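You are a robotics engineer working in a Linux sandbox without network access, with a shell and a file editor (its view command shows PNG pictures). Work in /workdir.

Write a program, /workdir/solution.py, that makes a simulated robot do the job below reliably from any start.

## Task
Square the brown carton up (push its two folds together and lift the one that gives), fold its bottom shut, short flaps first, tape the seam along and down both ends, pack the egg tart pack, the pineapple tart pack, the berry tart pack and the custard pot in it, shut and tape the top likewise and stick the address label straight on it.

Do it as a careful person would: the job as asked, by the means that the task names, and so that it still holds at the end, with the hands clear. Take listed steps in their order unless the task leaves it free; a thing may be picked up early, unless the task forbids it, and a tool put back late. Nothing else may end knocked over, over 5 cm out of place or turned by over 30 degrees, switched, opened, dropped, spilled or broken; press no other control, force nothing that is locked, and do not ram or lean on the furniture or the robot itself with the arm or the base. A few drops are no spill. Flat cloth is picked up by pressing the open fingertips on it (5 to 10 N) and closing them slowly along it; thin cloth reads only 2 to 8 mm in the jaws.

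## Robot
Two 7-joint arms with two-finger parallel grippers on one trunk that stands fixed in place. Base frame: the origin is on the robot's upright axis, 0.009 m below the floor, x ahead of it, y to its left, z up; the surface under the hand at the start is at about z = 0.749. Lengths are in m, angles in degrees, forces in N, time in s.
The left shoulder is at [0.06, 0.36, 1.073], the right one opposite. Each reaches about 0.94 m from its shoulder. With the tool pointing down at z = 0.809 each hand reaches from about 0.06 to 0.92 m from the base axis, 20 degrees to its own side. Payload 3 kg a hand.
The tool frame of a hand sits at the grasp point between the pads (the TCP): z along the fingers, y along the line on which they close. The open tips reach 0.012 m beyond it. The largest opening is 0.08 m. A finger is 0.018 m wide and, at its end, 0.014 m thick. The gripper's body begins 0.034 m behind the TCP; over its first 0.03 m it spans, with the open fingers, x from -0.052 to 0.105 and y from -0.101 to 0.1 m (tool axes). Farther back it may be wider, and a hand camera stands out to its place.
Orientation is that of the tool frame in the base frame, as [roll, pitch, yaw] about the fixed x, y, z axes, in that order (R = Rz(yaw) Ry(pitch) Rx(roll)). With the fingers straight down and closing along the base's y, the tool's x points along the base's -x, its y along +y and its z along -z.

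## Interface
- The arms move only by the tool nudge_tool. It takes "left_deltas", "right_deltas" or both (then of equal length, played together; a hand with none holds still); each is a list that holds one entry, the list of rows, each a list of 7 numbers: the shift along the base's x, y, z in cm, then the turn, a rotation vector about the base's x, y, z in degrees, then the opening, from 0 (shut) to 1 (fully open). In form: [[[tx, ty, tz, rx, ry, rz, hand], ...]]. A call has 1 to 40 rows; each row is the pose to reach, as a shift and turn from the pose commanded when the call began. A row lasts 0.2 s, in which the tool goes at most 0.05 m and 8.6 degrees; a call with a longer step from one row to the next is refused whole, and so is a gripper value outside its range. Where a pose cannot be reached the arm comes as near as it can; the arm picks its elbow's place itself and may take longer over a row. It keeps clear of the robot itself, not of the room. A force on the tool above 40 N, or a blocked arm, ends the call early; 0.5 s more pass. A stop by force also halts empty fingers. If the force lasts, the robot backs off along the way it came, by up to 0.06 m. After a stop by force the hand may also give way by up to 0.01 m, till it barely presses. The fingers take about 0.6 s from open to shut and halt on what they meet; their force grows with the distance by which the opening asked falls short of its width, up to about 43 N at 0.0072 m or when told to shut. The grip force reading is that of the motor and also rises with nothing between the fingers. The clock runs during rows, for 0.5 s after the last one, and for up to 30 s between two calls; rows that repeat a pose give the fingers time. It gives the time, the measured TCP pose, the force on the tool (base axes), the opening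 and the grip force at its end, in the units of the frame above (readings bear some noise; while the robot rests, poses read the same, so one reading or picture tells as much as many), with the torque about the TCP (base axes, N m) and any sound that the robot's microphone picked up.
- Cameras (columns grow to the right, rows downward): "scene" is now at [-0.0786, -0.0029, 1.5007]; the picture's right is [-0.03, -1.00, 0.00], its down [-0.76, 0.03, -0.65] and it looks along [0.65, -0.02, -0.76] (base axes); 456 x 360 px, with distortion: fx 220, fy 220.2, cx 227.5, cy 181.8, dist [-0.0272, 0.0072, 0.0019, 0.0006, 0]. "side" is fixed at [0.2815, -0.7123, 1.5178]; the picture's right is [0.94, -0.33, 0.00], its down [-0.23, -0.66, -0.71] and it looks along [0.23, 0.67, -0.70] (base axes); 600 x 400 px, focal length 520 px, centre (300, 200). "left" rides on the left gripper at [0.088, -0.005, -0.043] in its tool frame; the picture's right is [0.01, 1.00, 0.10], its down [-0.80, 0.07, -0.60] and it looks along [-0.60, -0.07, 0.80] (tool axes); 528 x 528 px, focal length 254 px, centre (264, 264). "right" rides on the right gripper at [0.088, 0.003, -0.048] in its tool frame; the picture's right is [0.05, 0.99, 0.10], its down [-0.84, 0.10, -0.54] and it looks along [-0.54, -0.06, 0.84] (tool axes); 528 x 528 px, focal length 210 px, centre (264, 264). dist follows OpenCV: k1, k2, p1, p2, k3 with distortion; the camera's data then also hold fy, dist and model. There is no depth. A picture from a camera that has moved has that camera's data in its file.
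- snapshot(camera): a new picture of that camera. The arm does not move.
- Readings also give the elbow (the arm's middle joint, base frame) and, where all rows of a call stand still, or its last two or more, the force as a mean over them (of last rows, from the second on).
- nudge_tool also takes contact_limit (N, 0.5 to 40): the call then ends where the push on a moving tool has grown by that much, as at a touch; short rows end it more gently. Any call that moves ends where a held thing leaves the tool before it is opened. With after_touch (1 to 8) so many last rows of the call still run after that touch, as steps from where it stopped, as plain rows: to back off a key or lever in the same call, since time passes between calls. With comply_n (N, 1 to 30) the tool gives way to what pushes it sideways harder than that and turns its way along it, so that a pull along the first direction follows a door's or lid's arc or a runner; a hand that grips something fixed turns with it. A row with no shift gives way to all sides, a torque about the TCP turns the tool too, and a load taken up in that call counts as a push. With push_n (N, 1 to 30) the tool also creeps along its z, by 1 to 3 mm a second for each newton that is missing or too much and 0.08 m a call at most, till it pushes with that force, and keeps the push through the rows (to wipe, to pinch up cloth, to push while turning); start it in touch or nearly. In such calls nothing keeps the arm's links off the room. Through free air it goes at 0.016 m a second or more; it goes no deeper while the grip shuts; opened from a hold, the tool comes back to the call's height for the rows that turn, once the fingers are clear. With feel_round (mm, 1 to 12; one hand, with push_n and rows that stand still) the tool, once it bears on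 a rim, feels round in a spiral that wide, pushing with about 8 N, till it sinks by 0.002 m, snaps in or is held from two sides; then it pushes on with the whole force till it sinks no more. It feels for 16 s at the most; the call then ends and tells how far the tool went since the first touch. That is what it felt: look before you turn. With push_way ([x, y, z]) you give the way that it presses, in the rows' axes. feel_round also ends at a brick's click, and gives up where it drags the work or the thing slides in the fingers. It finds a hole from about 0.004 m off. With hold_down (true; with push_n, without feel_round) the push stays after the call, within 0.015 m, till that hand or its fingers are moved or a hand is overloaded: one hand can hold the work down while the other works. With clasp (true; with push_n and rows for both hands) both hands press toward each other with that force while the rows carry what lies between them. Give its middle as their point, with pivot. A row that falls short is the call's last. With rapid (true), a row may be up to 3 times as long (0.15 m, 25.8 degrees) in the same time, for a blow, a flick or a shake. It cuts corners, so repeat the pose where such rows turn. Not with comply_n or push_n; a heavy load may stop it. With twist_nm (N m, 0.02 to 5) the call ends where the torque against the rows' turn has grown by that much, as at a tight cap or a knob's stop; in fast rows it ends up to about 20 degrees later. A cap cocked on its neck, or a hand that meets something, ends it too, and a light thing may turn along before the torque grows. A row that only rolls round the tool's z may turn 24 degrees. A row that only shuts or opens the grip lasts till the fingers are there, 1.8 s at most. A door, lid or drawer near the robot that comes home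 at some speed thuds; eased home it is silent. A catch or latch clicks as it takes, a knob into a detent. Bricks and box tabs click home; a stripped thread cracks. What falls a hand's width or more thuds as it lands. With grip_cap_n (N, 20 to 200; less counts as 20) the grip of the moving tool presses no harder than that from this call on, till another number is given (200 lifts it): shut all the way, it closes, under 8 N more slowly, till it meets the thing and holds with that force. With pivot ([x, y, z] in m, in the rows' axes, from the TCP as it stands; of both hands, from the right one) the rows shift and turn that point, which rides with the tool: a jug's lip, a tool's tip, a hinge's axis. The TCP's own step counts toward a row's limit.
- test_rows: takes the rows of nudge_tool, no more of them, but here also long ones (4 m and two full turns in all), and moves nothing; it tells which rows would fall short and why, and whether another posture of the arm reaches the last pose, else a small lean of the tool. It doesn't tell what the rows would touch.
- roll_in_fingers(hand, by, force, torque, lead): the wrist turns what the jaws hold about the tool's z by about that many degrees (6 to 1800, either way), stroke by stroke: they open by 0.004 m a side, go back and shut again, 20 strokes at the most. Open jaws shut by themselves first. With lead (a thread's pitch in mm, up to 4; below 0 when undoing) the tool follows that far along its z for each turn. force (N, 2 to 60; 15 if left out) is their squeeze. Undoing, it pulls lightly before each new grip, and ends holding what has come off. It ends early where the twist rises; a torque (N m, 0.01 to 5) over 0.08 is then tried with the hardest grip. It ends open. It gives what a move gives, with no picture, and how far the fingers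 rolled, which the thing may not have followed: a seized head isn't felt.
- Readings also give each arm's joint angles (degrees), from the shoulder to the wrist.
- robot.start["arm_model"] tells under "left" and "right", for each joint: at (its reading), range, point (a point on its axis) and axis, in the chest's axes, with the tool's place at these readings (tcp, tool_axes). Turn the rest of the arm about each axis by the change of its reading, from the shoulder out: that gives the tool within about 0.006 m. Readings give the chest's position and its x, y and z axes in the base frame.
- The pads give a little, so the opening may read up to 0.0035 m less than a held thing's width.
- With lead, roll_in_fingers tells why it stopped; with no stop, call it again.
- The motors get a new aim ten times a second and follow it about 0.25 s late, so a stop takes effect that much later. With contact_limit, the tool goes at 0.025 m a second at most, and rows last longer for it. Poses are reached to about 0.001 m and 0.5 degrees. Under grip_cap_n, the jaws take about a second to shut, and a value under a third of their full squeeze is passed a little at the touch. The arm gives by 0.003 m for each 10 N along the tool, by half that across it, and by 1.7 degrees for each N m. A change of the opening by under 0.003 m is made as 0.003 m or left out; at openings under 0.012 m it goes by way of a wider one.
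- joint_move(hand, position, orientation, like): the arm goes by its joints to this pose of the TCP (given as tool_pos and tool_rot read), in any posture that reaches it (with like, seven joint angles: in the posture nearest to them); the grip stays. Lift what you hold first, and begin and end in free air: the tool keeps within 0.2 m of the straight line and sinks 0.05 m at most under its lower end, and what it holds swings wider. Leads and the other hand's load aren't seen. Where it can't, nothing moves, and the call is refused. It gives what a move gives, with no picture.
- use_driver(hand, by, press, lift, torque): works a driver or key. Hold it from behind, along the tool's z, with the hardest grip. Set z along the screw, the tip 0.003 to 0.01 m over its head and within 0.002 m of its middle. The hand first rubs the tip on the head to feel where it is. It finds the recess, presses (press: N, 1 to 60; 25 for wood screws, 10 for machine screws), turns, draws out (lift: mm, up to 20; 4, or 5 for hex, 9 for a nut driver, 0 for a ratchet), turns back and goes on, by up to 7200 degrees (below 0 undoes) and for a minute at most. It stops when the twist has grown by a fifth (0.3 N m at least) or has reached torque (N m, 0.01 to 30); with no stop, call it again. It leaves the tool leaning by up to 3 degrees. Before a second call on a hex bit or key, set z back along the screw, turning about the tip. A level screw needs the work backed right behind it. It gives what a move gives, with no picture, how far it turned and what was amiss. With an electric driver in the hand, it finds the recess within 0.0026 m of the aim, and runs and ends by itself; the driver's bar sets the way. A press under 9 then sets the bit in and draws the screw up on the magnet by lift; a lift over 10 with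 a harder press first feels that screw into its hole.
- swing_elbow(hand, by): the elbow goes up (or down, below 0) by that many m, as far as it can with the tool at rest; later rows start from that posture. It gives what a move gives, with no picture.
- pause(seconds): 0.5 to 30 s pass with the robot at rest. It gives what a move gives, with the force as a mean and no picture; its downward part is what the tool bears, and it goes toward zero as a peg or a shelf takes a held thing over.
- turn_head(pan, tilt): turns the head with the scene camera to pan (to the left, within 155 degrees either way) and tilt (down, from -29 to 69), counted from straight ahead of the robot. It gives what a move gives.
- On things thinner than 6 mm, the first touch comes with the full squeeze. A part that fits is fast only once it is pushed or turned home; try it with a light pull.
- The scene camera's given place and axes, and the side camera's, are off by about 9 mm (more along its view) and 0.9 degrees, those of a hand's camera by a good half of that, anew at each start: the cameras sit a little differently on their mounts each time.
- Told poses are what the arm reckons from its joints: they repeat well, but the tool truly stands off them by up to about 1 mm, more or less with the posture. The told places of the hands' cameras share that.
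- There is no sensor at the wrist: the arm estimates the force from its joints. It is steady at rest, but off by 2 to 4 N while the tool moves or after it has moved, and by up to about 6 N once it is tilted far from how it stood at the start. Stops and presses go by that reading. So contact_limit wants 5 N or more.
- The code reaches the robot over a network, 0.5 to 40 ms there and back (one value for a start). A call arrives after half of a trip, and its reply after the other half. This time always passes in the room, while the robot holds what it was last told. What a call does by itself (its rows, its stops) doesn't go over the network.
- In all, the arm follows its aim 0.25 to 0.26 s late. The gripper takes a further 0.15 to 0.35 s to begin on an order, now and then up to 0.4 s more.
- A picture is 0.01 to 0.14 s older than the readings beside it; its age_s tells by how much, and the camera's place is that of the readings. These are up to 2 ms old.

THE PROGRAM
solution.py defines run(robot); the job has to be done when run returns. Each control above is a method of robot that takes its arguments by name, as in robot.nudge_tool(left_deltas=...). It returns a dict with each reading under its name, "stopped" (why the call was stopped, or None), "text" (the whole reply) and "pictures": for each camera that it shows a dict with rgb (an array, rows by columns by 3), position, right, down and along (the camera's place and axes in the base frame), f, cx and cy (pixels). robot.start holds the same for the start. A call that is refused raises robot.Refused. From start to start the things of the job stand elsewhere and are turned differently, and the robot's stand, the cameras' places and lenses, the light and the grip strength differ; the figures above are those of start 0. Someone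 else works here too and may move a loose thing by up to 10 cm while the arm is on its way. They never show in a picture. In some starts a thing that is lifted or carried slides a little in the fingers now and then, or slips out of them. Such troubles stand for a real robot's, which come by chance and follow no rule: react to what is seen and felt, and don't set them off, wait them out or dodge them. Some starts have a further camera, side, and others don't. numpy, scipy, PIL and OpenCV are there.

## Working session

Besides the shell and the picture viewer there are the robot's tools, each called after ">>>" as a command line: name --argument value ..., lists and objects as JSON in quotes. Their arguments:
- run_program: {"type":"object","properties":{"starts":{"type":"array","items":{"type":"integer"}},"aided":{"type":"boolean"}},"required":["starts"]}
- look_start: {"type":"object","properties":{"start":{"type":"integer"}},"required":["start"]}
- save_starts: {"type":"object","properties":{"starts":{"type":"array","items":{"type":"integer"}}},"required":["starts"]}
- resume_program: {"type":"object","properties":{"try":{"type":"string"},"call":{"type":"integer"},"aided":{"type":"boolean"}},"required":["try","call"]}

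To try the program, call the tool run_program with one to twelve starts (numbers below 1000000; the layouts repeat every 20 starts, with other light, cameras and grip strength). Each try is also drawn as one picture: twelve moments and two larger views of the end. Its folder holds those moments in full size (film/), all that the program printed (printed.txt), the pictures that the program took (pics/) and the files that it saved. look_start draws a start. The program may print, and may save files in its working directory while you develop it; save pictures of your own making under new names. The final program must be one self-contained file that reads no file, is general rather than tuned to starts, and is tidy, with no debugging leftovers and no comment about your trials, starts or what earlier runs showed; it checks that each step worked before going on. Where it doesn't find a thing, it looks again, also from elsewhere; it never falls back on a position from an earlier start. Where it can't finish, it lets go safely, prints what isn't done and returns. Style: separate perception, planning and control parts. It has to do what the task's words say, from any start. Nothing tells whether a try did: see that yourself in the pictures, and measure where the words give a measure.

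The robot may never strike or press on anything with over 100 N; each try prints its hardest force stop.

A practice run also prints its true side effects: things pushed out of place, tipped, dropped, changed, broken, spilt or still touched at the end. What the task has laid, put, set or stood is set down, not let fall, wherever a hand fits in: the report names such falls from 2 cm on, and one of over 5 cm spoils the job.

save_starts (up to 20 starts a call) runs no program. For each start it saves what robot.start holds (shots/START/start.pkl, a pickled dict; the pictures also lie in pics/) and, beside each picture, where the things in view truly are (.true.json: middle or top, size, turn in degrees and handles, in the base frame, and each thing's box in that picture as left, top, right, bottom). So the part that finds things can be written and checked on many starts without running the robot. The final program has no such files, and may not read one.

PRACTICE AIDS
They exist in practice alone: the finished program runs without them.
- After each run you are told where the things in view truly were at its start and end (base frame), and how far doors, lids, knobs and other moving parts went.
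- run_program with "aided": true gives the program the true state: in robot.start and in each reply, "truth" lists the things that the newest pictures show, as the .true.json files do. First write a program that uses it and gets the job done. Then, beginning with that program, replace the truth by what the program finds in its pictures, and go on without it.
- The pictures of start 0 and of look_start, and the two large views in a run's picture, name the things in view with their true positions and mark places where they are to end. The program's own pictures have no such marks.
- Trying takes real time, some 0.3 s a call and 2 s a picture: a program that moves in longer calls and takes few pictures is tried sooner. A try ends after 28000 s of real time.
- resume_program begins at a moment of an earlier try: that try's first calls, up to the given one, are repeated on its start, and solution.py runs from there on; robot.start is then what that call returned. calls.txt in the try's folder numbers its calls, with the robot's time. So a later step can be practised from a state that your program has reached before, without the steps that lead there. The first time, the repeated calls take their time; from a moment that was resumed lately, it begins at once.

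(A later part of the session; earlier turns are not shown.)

View /workdir/v/a.png

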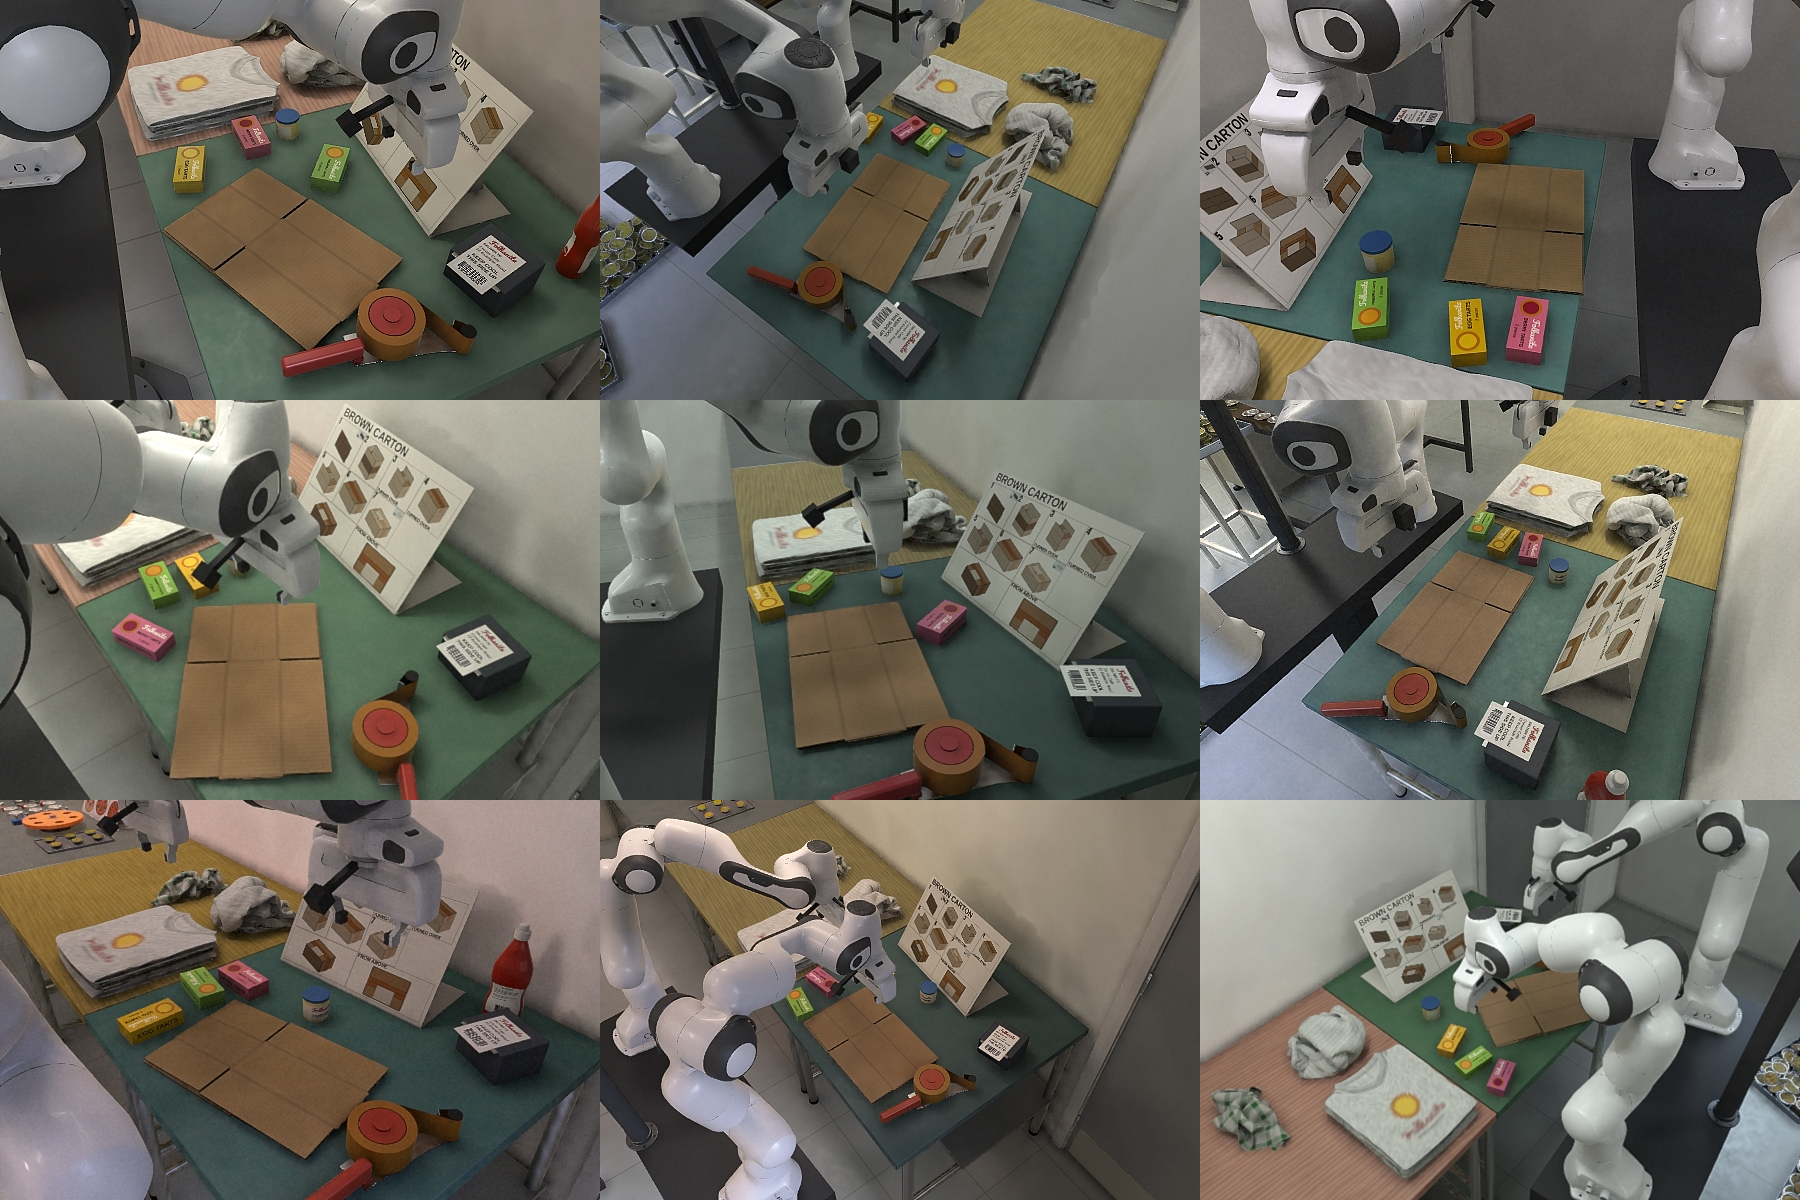

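```bash
mkdir -p /workdir/dev && cd /workdir && cat > dev/base0.py <<'EOF'
import math, time, pickle, json, os
import numpy as np
import cv2
from scipy.spatial.transform import Rotation as Rot, Slerp

def unit(v):
    v=np.asarray(v,float); return v/np.linalg.norm(v)
def rot(axis,deg): return Rot.from_rotvec(unit(axis)*math.radians(deg)).as_matrix()
X,Y,Z=np.eye(3)
def frame(z,x):
    z=unit(z); x=np.asarray(x,float); x=unit(x-z*(x@z)); return np.column_stack([x,np.cross(z,x),z])
DOWN=frame(-Z,-X)
HANDS=('left','right')
class Bot:
    def __init__(s,robot):
        s.r=robot; s.last=robot.start; s.cmd={}; s.op={}
        for h in HANDS:
            s.sync(h); s.op[h]=min(1,s.last[h+'_gripper_width']/0.08)
    def meas(s,h):
        return np.array(s.last[h+'_tool_pos']),Rot.from_euler('xyz',s.last[h+'_tool_rot'],degrees=True).as_matrix()
    def sync(s,h): s.cmd[h]=s.meas(h)
    def go(s,h,p=None,R=None,op=None,v=0.04,w=7,**kw):
        p0,R0=s.cmd[h]; p=p0 if p is None else np.array(p,float); R=R0 if R is None else R
        op=s.op[h] if op is None else op
        rv=Rot.from_matrix(R@R0.T).as_rotvec(degrees=True)
        n=max(1,math.ceil(np.linalg.norm(p-p0)/v),math.ceil(np.linalg.norm(rv)/w))
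        rows=[list((p-p0)*100*i/n)+list(rv*i/n)+[op] for i in range(1,n+1)]
        s.last=s.r.nudge_tool(**{h+'_deltas':[[list(map(float,r)) for r in rows]]},**kw)
        s.op[h]=op; s.sync(h)
        print(h,'err',np.round(s.cmd[h][0]-p,4),s.last['stopped'],list(s.last['pictures']))
    def look(s,h,target,direction,dist,up=Z):
        cp=np.array([0.088,0,-0.045]); ca=unit([-0.57,-0.06,0.82]); cd=unit([-0.82,0.08,-0.57])
        Rc=frame(ca,cd); Rw=frame(direction,up); R=Rw@Rc.T
        p=np.array(target)-unit(direction)*dist-R@cp
        s.go(h,p,R)
        r=s.r.snapshot(camera=h); return r
EOF
cat dev/base0.py > solution.py; cat >> solution.py <<'EOF'
def run(robot):
    print(os.getcwd(), os.listdir('.'), os.path.exists('/workdir/dev'))
    print([a for a in dir(robot) if not a.startswith('_')])
    b=Bot(robot)
    b.go('right',[0.5,-0.3,1.05])
    print(b.last['text'])
    print({k:v for k,v in b.last.items() if k not in('pictures','text')})
    r=b.look('left',[0.83,0.05,0.89],[0.8,0,-0.6],0.30)
    print(r['text'], r.keys())
    b.look('left',[0.83,0.15,0.93],[0.8,0,-0.6],0.2)
    b.look('left',[0.83,-0.03,0.93],[0.8,0,-0.6],0.2)
    b.look('left',[0.80,0.05,0.87],[0.8,0,-0.6],0.2)
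    b.go('left',[0.45,0.3,1.05],DOWN)
    b.look('right',[0.58,-0.327,0.80],[0,0,-1],0.19,up=X)
    b.look('right',[0.66,-0.35,0.80],[0,0,-1],0.15,up=X)
    b.look('right',[0.62,-0.36,0.78],[0,0.7,-0.7],0.2)
    b.look('right',[0.64,-0.37,0.78],[0,1,-0.4],0.18)
    b.look('right',[0.62,-0.36,0.78],[0,0.7,-0.7],0.25)
    b.look('right',[0.776,-0.291,0.824],[0,0,-1],0.17,up=X)
    b.look('right',[0.76,-0.291,0.81],[1,0.2,-0.6],0.2)
    b.look('right',[0.76,-0.291,0.81],[0,1,-0.4],0.22)
    print(robot.test_rows(right_deltas=[[[0,0,10,0,0,0,1],[60,0,10,0,0,0,1]]]))
EOF
```

```text
(no output)
```

>>> run_program --starts '[0]' --aided true

```text
start 0: the program ran to its end; ended at 30 s after 27 calls; force stops 0; side effects: none; picture: runs/002_start0/film.png
truly, at the start (base frame, m): brown carton middle [0.434, -0.007, 0.75], turned -62.0 degrees; egg tart pack middle [0.351, 0.189, 0.766], turned -105.0 degrees; brown carton inside top [0.394, -0.027, 0.832], turned -62.0 degrees; pineapple tart pack middle [0.645, 0.089, 0.766], turned -126.0 degrees; berry tart pack middle [0.508, 0.256, 0.766], turned -88.0 degrees; custard pot middle [0.601, 0.258, 0.777], turned -129.0 degrees; address label middle [0.776, -0.291, 0.824], turned -74.0 degrees; brown carton right top flap middle [0.604, -0.143, 0.753], turned to -0.0 degrees (shut 90.0, open 0.0); brown carton back top flap middle [0.589, -0.106, 0.76], turned to 0.0 degrees (shut 90.0, open 0.0); brown carton back wall middle [0.508, -0.148, 0.76], turned to 178.0 degrees (shut 90.0, open 0.0); red tape gun middle [0.548, -0.327, 0.778], turned -4.0 degrees; label feeder middle [0.801, -0.284, 0.786], turned -74.0 degrees; brown carton back bottom flap middle [0.427, -0.191, 0.76],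 turned to 0.0 degrees (shut 90.0, open 0.0); carton leaflet middle [0.85, 0.057, 0.881], turned -89.0 degrees; brown carton left top flap middle [0.493, 0.069, 0.757], turned to 0.0 degrees (shut 90.0, open 0.0); folded white t-shirt middle [0.449, 0.48, 0.798], turned -86.0 degrees
truly, at the end (base frame, m): egg tart pack middle [0.351, 0.189, 0.766], turned -105.0 degrees; brown carton inside top [0.394, -0.027, 0.832], turned -62.0 degrees; pineapple tart pack middle [0.645, 0.089, 0.766], turned -126.0 degrees; berry tart pack middle [0.508, 0.256, 0.766], turned -88.0 degrees; custard pot middle [0.601, 0.258, 0.777], turned -129.0 degrees; address label middle [0.776, -0.291, 0.824], turned -74.0 degrees; label feeder middle [0.801, -0.284, 0.786], turned -74.0 degrees; red tape gun middle [0.548, -0.327, 0.778], turned -4.0 degrees; washing-up liquid middle [0.976, -0.302, 0.861], turned -152.0 degrees; folded white t-shirt middle [0.449, 0.48, 0.798], turned -86.0 degrees; folded white t-shirt middle [0.459, 0.489, 0.777], turned -85.0 degrees; brown carton right top flap middle [0.604, -0.143, 0.753], turned to -0.0 degrees (shut 90.0, open 0.0); folded white t-shirt middle [0.456, 0.479, 0.758], turned -87.0 degrees; brown carton back top flap middle [0.589, -0.106, 0.76], turned to 0.0 degrees (shut 90.0, open 0.0); brown carton left top flap middle [0.493, 0.069, 0.757], turned to 0.0 degrees (shut 90.0, open 0.0); brown carton back wall middle [0.508, -0.148, 0.76], turned to 178.0 degrees (shut 90.0, open 0.0)
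truly, parts that move: brown carton right top flap turns from 90 (shut) to 0 (open) degrees: -0 at the start, -0 to -0 on the way, -0 at the end; brown carton back top flap turns from 90 (shut) to 0 (open) degrees: 0 at the start, 0 to 0 on the way, 0 at the end; brown carton back wall turns from 90 (shut) to 0 (open) degrees: 178 at the start, 178 to 178 on the way, 178 at the end; brown carton back bottom flap turns from 90 (shut) to 0 (open) degrees: 0 at the start, 0 to 0 on the way, 0 at the end; brown carton left top flap turns from 90 (shut) to 0 (open) degrees: 0 at the start, 0 to 0 on the way, 0 at the end; brown carton front top flap turns from 90 (shut) to 0 (open) degrees: 0 at the start, 0 to 0 on the way, 0 at the end; brown carton left wall turns from 90 (shut) to 0 (open) degrees: 2 at the start, 2 to 2 on the way, 2 at the end; brown carton right wall turns from 90 (shut) to 0 (open) degrees: 2 at the start, 2 to 2 on the way, 2 at the end
rown carton inside', 'top': [0.394, -0.027, 0.832], 'size': [0.228, 0.148], 'yaw': -62.0}, {'name': 'pineapple tart pack', 'centre': [0.645, 0.089, 0.766], 'size': [0.118, 0.06, 0.035], 'yaw': -126.0, 'tilt': 0, 'foot_top_z': [0.749, 0.783]}, {'name': 'berry tart pack', 'centre': [0.508, 0.256, 0.766], 'size': [0.118, 0.06, 0.035], 'yaw': -88.0, 'tilt': 0, 'foot_top_z': [0.749, 0.783]}, {'name': 'custard pot', 'centre': [0.601, 0.258, 0.777], 'size': [0.057, 0.057, 0.057], 'yaw': -129.0, 'tilt': 0, 'foot_top_z': [0.749, 0.806]}, {'name': 'address label', 'centre': [0.776, -0.291, 0.824], 'size': [0.076, 0.114, 0.0], 'yaw': -74.0, 'tilt': 0, 'foot_top_z': [0.823, 0.824]}, {'name': 'label feeder', 'centre': [0.801, -0.284, 0.786], 'size': [0.12, 0.118, 0.075], 'yaw': -74.0, 'tilt': 0, 'foot_top_z': [0.749, 0.824]}, {'name':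 'red tape gun', 'centre': [0.548, -0.327, 0.778], 'size': [0.307, 0.125, 0.058], 'yaw': -4.0, 'tilt': 0, 'foot_top_z': [0.749, 0.807], 'handles': [[0.454, -0.338, 0.778]]}, {'name': 'washing-up liquid', 'centre': [0.976, -0.302, 0.861], 'size': [0.078, 0.05, 0.225], 'yaw': -152.0, 'tilt': 0, 'foot_top_z': [0.749, 0.974]}, {'name': 'folded white t-shirt', 'centre': [0.449, 0.48, 0.798], 'size': [0.286, 0.372, 0.02], 'yaw': -86.0, 'tilt': 0, 'foot_top_z': [0.788, 0.807]}, {'name': 'folded white t-shirt', 'centre': [0.459, 0.489, 0.777], 'size': [0.286, 0.372, 0.02], 'yaw': -85.0, 'tilt': 0, 'foot_top_z': [0.765, 0.79]}, {'name': 'brown carton right top flap', 'centre': [0.604, -0.143, 0.753], 'handles': [[0.632, -0.128, 0.753]], 'moves': 'turns', 'axis': [0.46, -0.89, 0.03], 'pivot': [0.568, -0.162, 0.753], 'now': -0.0, 'shut_open': [90.0, 0.0]}, {'name': 'folded white t-shirt', 'centre': [0.456, 0.479, 0.758], 'size': [0.286, 0.372, 0.02], 'yaw': -87.0, 'tilt': 0, 'foot_top_z': [0.745, 0.77]}, {'name': 'brown carton back top flap', 'centre': [0.589, -0.106, 0.76], 'handles': [[0.617, -0.091, 0.76]], 'moves': 'turns', 'axis': [-0.46, 0.89, 0.0], 'pivot': [0.553, -0.125, 0.76], 'now': 0.0, 'shut_open': [90.0, 0.0]}, {'name': 'brown carton left top flap', 'centre': [0.493, 0.069, 0.757], 'handles': [[0.521, 0.084, 0.757]], 'moves': 'turns', 'axis': [-0.46, 0.89, -0.03], 'pivot': [0.456, 0.051, 0.757], 'now': 0.0, 'shut_open': [90.0, 0.0]}, {'name': 'brown carton back wall', 'centre': [0.508, -0.148, 0.76], 'moves': 'turns', 'axis': [-0.89, -0.46, 0.0], 'pivot': [0.563, -0.255, 0.758], 'now': 178.0, 'shut_open': [90.0, 0.0]}], 'pictures': {}}
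```

```bash
cd /workdir; ls runs/*/ runs/002_start0/pics; cut -c1-600 runs/002_start0/printed.txt; cat runs/002_start0/calls.txt | cut -c1-200 | head
```

```text
runs/002_start0/:
calls.txt
film
film.png
pics
printed.txt
solution.py

runs/002_start0/pics:
000_left.json
000_left.png
000_right.json
000_right.png
000_scene.json
000_scene.png
000_side.json
000_side.png
003_left.json
003_left.png
006_left.json
006_left.png
008_left.json
008_left.png
010_left.json
010_left.png
014_right.json
014_right.png
016_right.json
016_right.png
019_right.json
019_right.png
021_right.json
021_right.png
023_right.json
023_right.png
026_right.json
026_right.png
028_right.json
028_right.png
031_right.json
031_right.png
/workdir/runs/002_start0 ['.link', 'solution.py', 'printed.txt', 'pics'] True
['Refused', 'start']
right err [ 0.0007  0.0006 -0.0004] None []
time_s: 2.3
left_tool_pos: [0.5132, 0.2483, 1.0682]
left_tool_rot: [-180.0, 0.0, -179.9]
left_wrist_force: [0.4, 0.1, 0.1]
left_ft_torque: [-0.05, 0.12, -0.06]
left_gripper_width: 0.08
left_grip_force: 0.1
left_joint angles: [8.4, -13.6, 5.2, 134.1, 1.4, 59.4, 12.8]
left_elbow: [0.064, 0.3519, 1.399]
right_tool_pos: [0.5007, -0.2994, 1.0496]
right_tool_rot: [-180.0, 0.0, -180.0]
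right_wrist_force: [1.0, 0.6, -0.8]
right_ft_torque: [-0.09, 0.2, 0.12]
right_gripper_width: 0.08
right_grip_force: 0.0
right_joint angles: [8.1, -16.2, -0.3, 139.6, -0.1, 56.6, 7.8]
right_elbow: [0.0509, -0.3621, 1.399]
right joints allow a turn about the tool's z of: [120.0, -260.0]
chest position: [-0.0, 0.0001, 1.0731]
chest axes: [[1.0, 0.0, 0.0], [0.0, 1.0, 0.0], [0.0, 0.0, 1.0]]
head pan, tilt: [-1.9, 49.7]
{'stopped': None, 'time_s': 2.3, 'left_tool_pos': [0.5132, 0.2483, 1.0682], 'left_tool_rot': [-180.0, 0.0, -179.9], 'left_wrist_force': [0.4, 0.1, 0.1], 'left_ft_torque': [-0.05, 0.12, -0.06], 'left_gripper_width': 0.08, 'left_grip_force': 0.1, 'left_joint angles': [8.4, -13.6, 5.2, 134.1, 1.4, 59.4, 12.8], 'left_elbow': [0.064, 0.3519, 1.399], 'right_tool_pos': [0.5007, -0.2994, 1.0496], 'right_tool_rot': [-180.0, 0.0, -180.0], 'right_wrist_force': [1.0, 0.6, -0.8], 'right_ft_torque': [-0.09, 0.2, 0.12], 'right_gripper_width': 0.08, 'right_grip_force': 0.0, 'right_joint angles': [8.1, -16.2, 
left err [ 0.0004 -0.0001  0.0005] None []
taken dict_keys(['stopped', 'text', 'taken', 'truth', 'pictures'])
left err [-0.0007 -0.0006 -0.0001] None []
left err [ 0.0004  0.0021 -0.0007] None []
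left err [ 0.0001 -0.0015  0.0007] None []
left err [-0.0004 -0.0004 -0.0003] None []
right err [-0.0005 -0.0003  0.0015] None []
right err [ 0.0004 -0.0006  0.0007] None []
right err [-0.0007  0.0005 -0.0015] None []
right err [ 0.0006 -0.0005 -0.0004] None []
right err [ 0.0002 -0.0008 -0.0005] None []
right err [-0.058  -0.0428  0.0062] None []
right err [-0.0014 -0.0003  0.0003] None []
right err [-0.      0.0008  0.0002] None []
{'stopped': None, 'text': 'right hand would fall short: row 2 (row 2: the arm is stretched; short by 0.535 m and 0.0 degrees; no clear posture reaches the last pose from here)', 'right hand would fall short': 'row 2 (row 2: the arm is stretched; short by 0.535 m and 0.0 degrees; no clear posture reaches the last pose from here)', 'truth': [{'name': 'egg tart pack', 'centre': [0.351, 0.189, 0.766], 'size': [0.118, 0.06, 0.035], 'yaw': -105.0, 'tilt': 0, 'foot_top_z': [0.749, 0.783]}, {'name': 'brown carton inside', 'top': [0.394, -0.027, 0.832], 'size': [0.228, 0.148], 'yaw': -62.0}, {'name': '
1 2.3 s nudge_tool
2 4.2 s nudge_tool
3 4.2 s snapshot
4 5.5 s nudge_tool
5 5.5 s snapshot
6 7.0 s nudge_tool
7 7.0 s snapshot
8 8.3 s nudge_tool
9 8.3 s snapshot
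10 10.9 s nudge_tool
```

```bash
cd /workdir; cat > dev/mont.py <<'EOF'
#!/usr/bin/env python3
"""mont.py out cols scale files... (file[:x0,y0,x1,y1])"""
import sys
from PIL import Image, ImageDraw
out,cols,sc=sys.argv[1],int(sys.argv[2]),float(sys.argv[3])
ims=[]
for f in sys.argv[4:]:
    c=None
    if ':' in f: f,c=f.split(':'); c=tuple(map(int,c.split(',')))
    im=Image.open(f).convert('RGB')
    if c: im=im.crop(c)
    im=im.resize((int(im.width*sc),int(im.height*sc)),Image.LANCZOS)
    ImageDraw.Draw(im).text((3,3),f.split('/')[-1][:-4],fill=(255,255,0))
    ims.append(im)
w=max(i.width for i in ims);h=max(i.height for i in ims)
W=Image.new('RGB',(w*min(cols,len(ims)),h*((len(ims)+cols-1)//cols)))
for k,i in enumerate(ims): W.paste(i,(w*(k%cols),h*(k//cols)))
W.save(out)
EOF
chmod +x dev/mont.py; P=runs/002_start0/pics; dev/mont.py v/a.png 2 1.5 $P/003_left.png $P/006_left.png $P/008_left.png $P/010_left.png; python3 -c "
from PIL import Image
Image.open('v/a.png').rotate(180).save('v/a.png')"; dev/mont.py v/b.png 4 0.95 $P/0{14,16,19,21,23,26,28,31}_right.png
```

```text
(no output)
```

View /workdir/v/a.png

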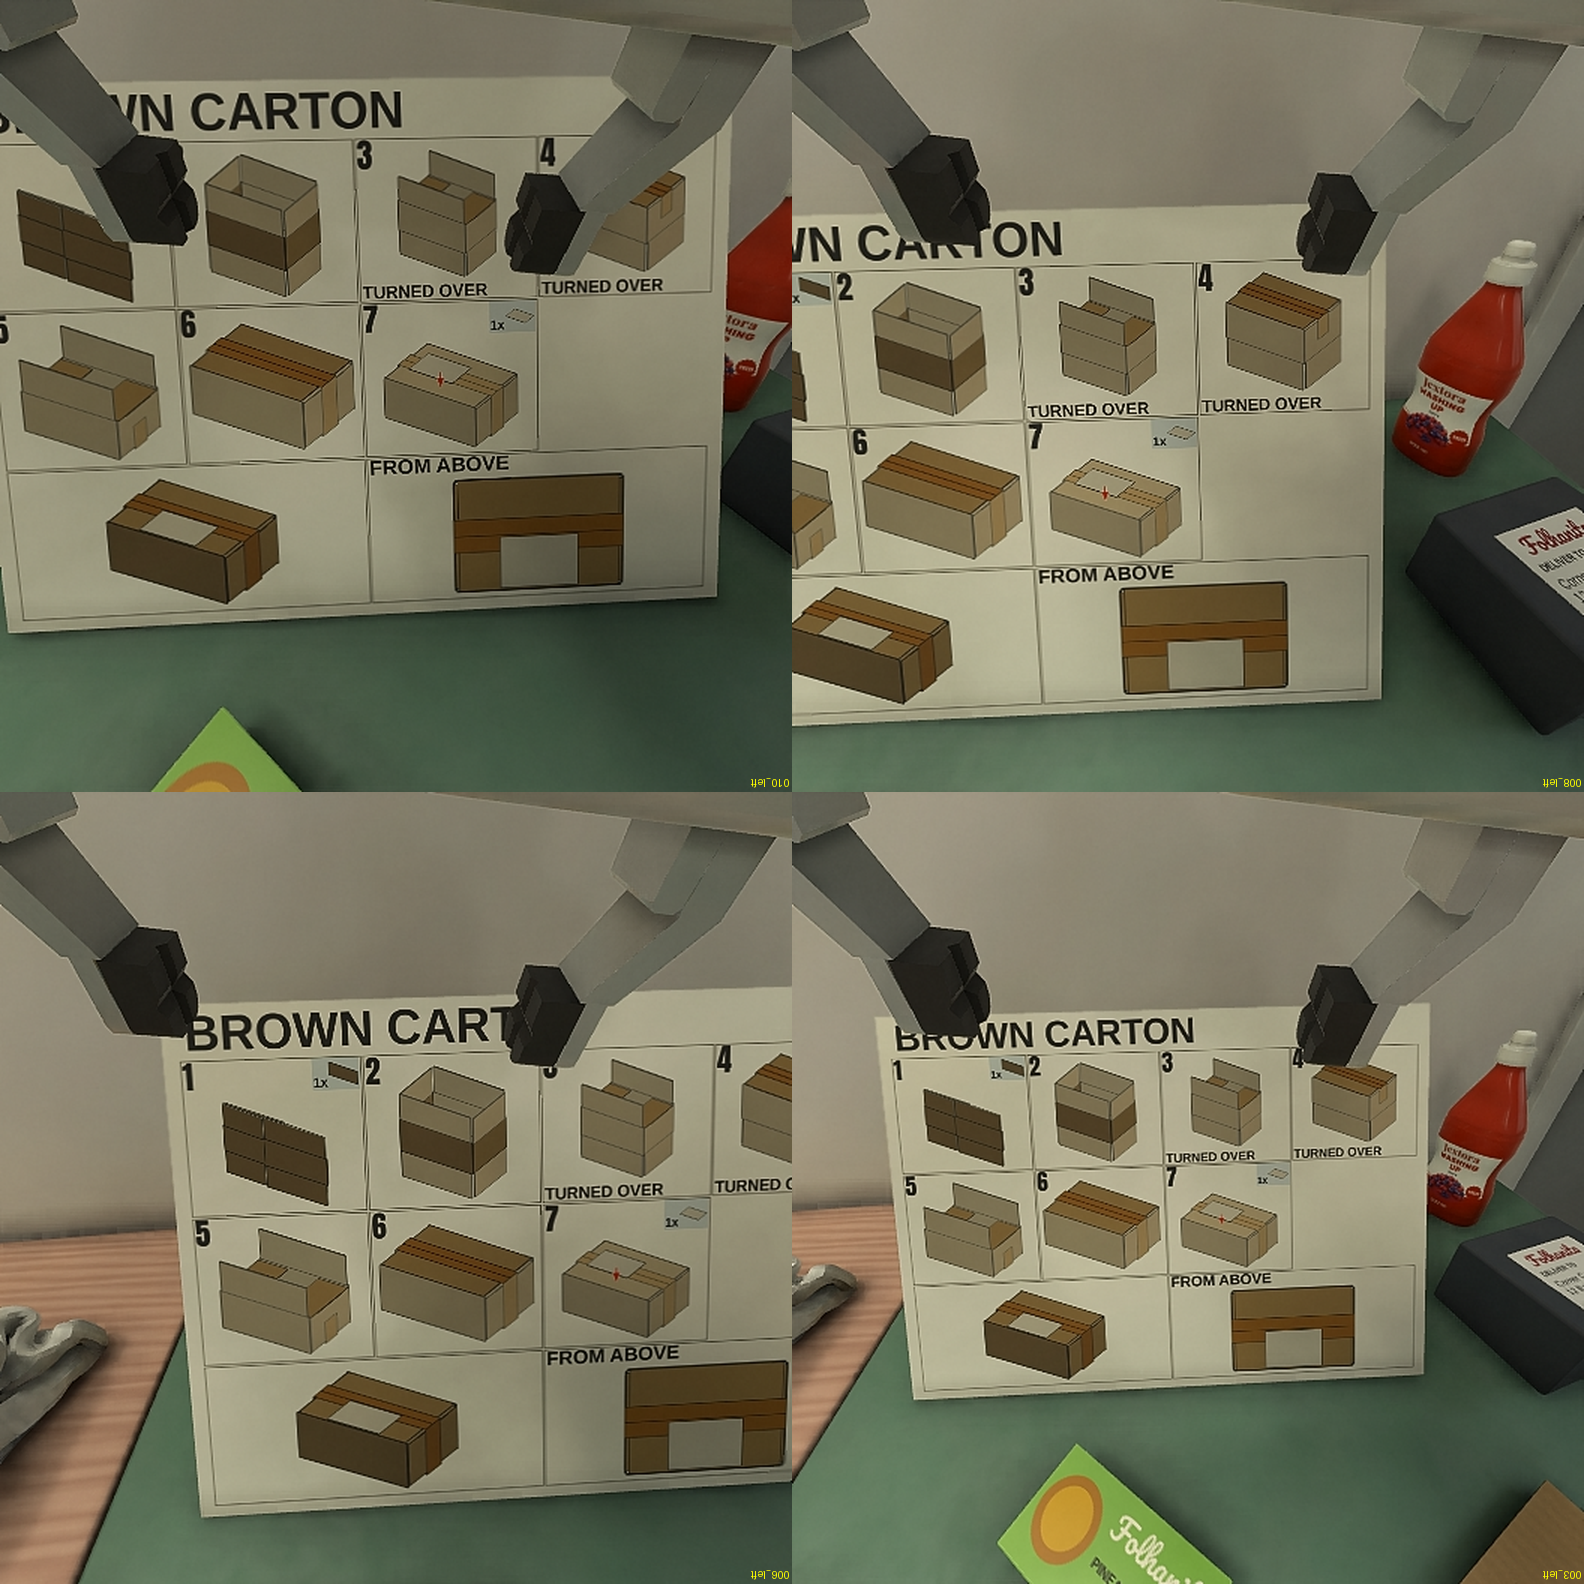

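View /workdir/v/b.png

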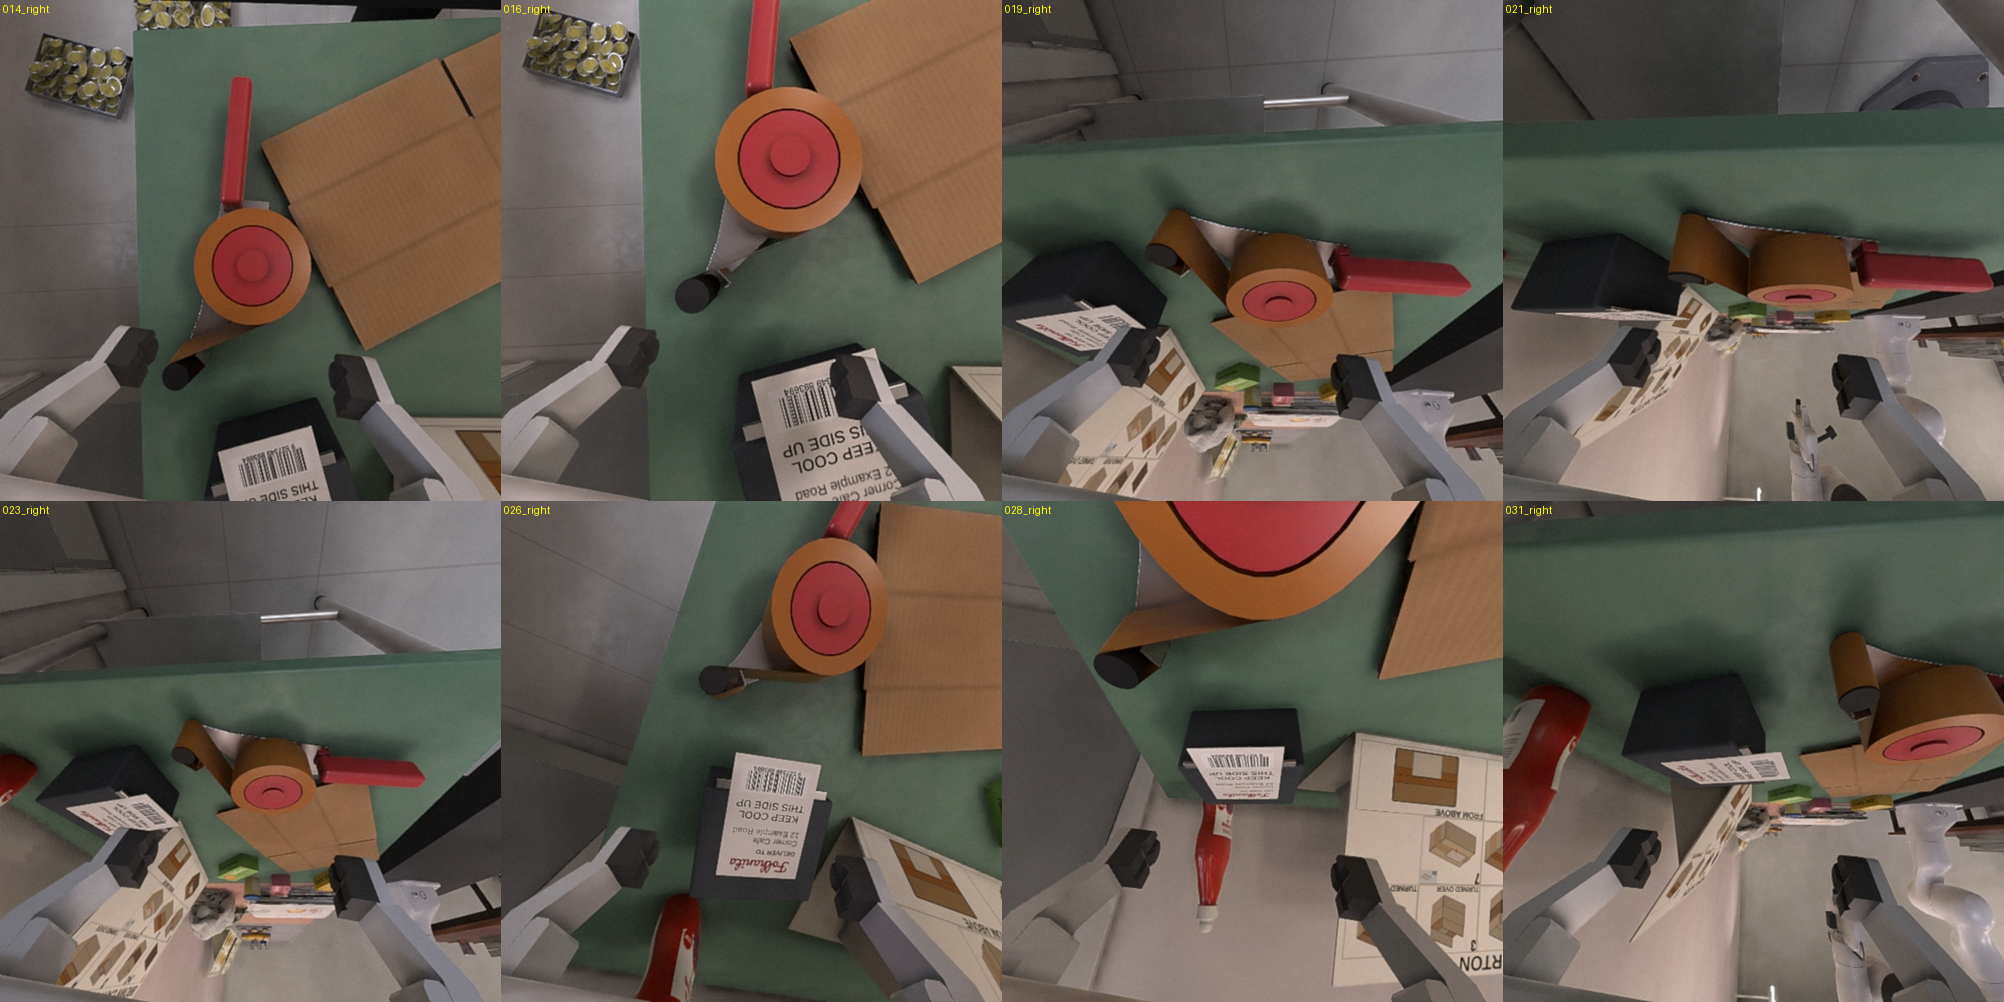

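```bash
cd /workdir; cat dev/base0.py > solution.py; cat >> solution.py <<'EOF'
def run(robot):
    b=Bot(robot)
    b.go('right',[0.5,-0.3,1.05])
    b.look('right',[0.675,-0.36,0.80],[0.3,0,-1],0.11,up=X)
    b.look('right',[0.675,-0.36,0.79],[0,-0.8,-0.7],0.12)
    b.look('right',[0.675,-0.36,0.79],[0.5,-0.8,-0.6],0.12)
    b.look('right',[0.675,-0.36,0.79],[0.5,0,-1],0.2)
    b.look('right',[0.675,-0.36,0.79],[0.5,0.8,-0.7],0.12)
    b.look('right',[0.675,-0.36,0.79],[-0.2,0.8,-0.7],0.12)
    b.look('right',[0.6,-0.3,0.79],[0.1,0,-1],0.3)
    b.look('right',[0.563,-0.255,0.758],[0.88,0.47,-0.5],0.2)
    b.look('right',[0.4,-0.2,0.758],[0.88,0.47,-0.7],0.14)
    b.go('right',[0.5,-0.3,1.05],DOWN)
    b.look('left',[0.3,0.03,0.758],[0.88,0.47,-0.8],0.15)
    b.look('left',[0.38,0.1,0.758],[0.47,-0.88,-0.8],0.17)
EOF
```

```text
(no output)
```

>>> run_program --starts '[0]'

```text
start 0: the program ran to its end; ended at 33 s after 24 calls; force stops 0; side effects: none; picture: runs/003_start0/film.png
truly, at the start (base frame, m): brown carton middle [0.434, -0.007, 0.75], turned -62.0 degrees; egg tart pack middle [0.351, 0.189, 0.766], turned -105.0 degrees; brown carton inside top [0.394, -0.027, 0.832], turned -62.0 degrees; pineapple tart pack middle [0.645, 0.089, 0.766], turned -126.0 degrees; berry tart pack middle [0.508, 0.256, 0.766], turned -88.0 degrees; custard pot middle [0.601, 0.258, 0.777], turned -129.0 degrees; address label middle [0.776, -0.291, 0.824], turned -74.0 degrees; brown carton right top flap middle [0.604, -0.143, 0.753], turned to -0.0 degrees (shut 90.0, open 0.0); brown carton back top flap middle [0.589, -0.106, 0.76], turned to 0.0 degrees (shut 90.0, open 0.0); brown carton back wall middle [0.508, -0.148,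 0.76], turned to 178.0 degrees (shut 90.0, open 0.0); red tape gun middle [0.548, -0.327, 0.778], turned -4.0 degrees; label feeder middle [0.801, -0.284, 0.786], turned -74.0 degrees; brown carton back bottom flap middle [0.427, -0.191, 0.76], turned to 0.0 degrees (shut 90.0, open 0.0); carton leaflet middle [0.85, 0.057, 0.881], turned -89.0 degrees; brown carton left top flap middle [0.493, 0.069, 0.757], turned to 0.0 degrees (shut 90.0, open 0.0); folded white t-shirt middle [0.449, 0.48, 0.798], turned -86.0 degrees
truly, at the end (base frame, m): brown carton middle [0.434, -0.007, 0.75], turned -62.0 degrees; egg tart pack middle [0.351, 0.189, 0.766], turned -105.0 degrees; brown carton inside top [0.394, -0.027, 0.832], turned -62.0 degrees; pineapple tart pack middle [0.645, 0.089, 0.766], turned -126.0 degrees; berry tart pack middle [0.508, 0.256, 0.766], turned -88.0 degrees; custard pot middle [0.601, 0.258, 0.777], turned -129.0 degrees; address label middle [0.776, -0.291, 0.824], turned -74.0 degrees; brown carton left wall middle [0.415, 0.029, 0.757], turned to 2.0 degrees (shut 90.0, open 0.0); brown carton left top flap middle [0.493, 0.069, 0.757], turned to 0.0 degrees (shut 90.0, open 0.0); brown carton left bottom flap middle [0.338, -0.012, 0.757], turned to 0.0 degrees (shut 90.0, open 0.0); brown carton front top flap middle [0.515, 0.036, 0.75], turned to 0.0 degrees (shut 90.0, open 0.0); brown carton front bottom flap middle [0.353, -0.049, 0.75], turned to 0.0 degrees (shut 90.0, open 0.0); red tape gun middle [0.548, -0.327, 0.778], turned -4.0 degrees; brown carton back bottom flap middle [0.427, -0.191, 0.76], turned to 0.0 degrees (shut 90.0, open 0.0); brown carton back wall middle [0.508, -0.148, 0.76], turned to 178.0 degrees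 (shut 90.0, open 0.0); brown carton back top flap middle [0.589, -0.106, 0.76], turned to 0.0 degrees (shut 90.0, open 0.0)
truly, parts that move: brown carton right top flap turns from 90 (shut) to 0 (open) degrees: -0 at the start, -0 to -0 on the way, -0 at the end; brown carton back top flap turns from 90 (shut) to 0 (open) degrees: 0 at the start, 0 to 0 on the way, 0 at the end; brown carton back wall turns from 90 (shut) to 0 (open) degrees: 178 at the start, 178 to 178 on the way, 178 at the end; brown carton back bottom flap turns from 90 (shut) to 0 (open) degrees: 0 at the start, 0 to 0 on the way, 0 at the end; brown carton left top flap turns from 90 (shut) to 0 (open) degrees: 0 at the start, 0 to 0 on the way, 0 at the end; brown carton front top flap turns from 90 (shut) to 0 (open) degrees: 0 at the start, 0 to 0 on the way, 0 at the end; brown carton right wall turns from 90 (shut) to 0 (open) degrees: 2 at the start, 2 to 2 on the way, 2 at the end; brown carton right bottom flap turns from 90 (shut) to 0 (open) degrees: -0 at the start, -0 to -0 on the way, -0 at the end
right err [-0.0005 -0.0003 -0.0005] None []
right err [0.0006 0.0001 0.0006] None []
right err [-0.0001 -0.0003  0.0003] None []
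right err [-0.     -0.0003 -0.0003] None []
right err [-0.0001  0.0002  0.0004] None []
right err [ 0.0006 -0.0008 -0.0005] None []
right err [-0.0007  0.0013  0.0006] None []
right err [-0.0003  0.0001 -0.0007] None []
right err [ 0.0002 -0.0004  0.0001] None []
right err [0.0003 0.0005 0.0008] None []
right err [-0.0001  0.0003 -0.0014] None []
left err [ 0.001  -0.0005 -0.    ] None []
left err [-0.0012  0.0002 -0.0005] None []
```

```bash
cd /workdir; P=$(ls -d runs/* | tail -1)/pics; dev/mont.py v/a.png 3 2 $(ls $P/*_right.png | tail -n +2 | head -6| sed 's/$/:130,130,400,400/'); dev/mont.py v/b.png 2 1.2 $(ls $P/*.png | tail -4)
```

```text
(no output)
```

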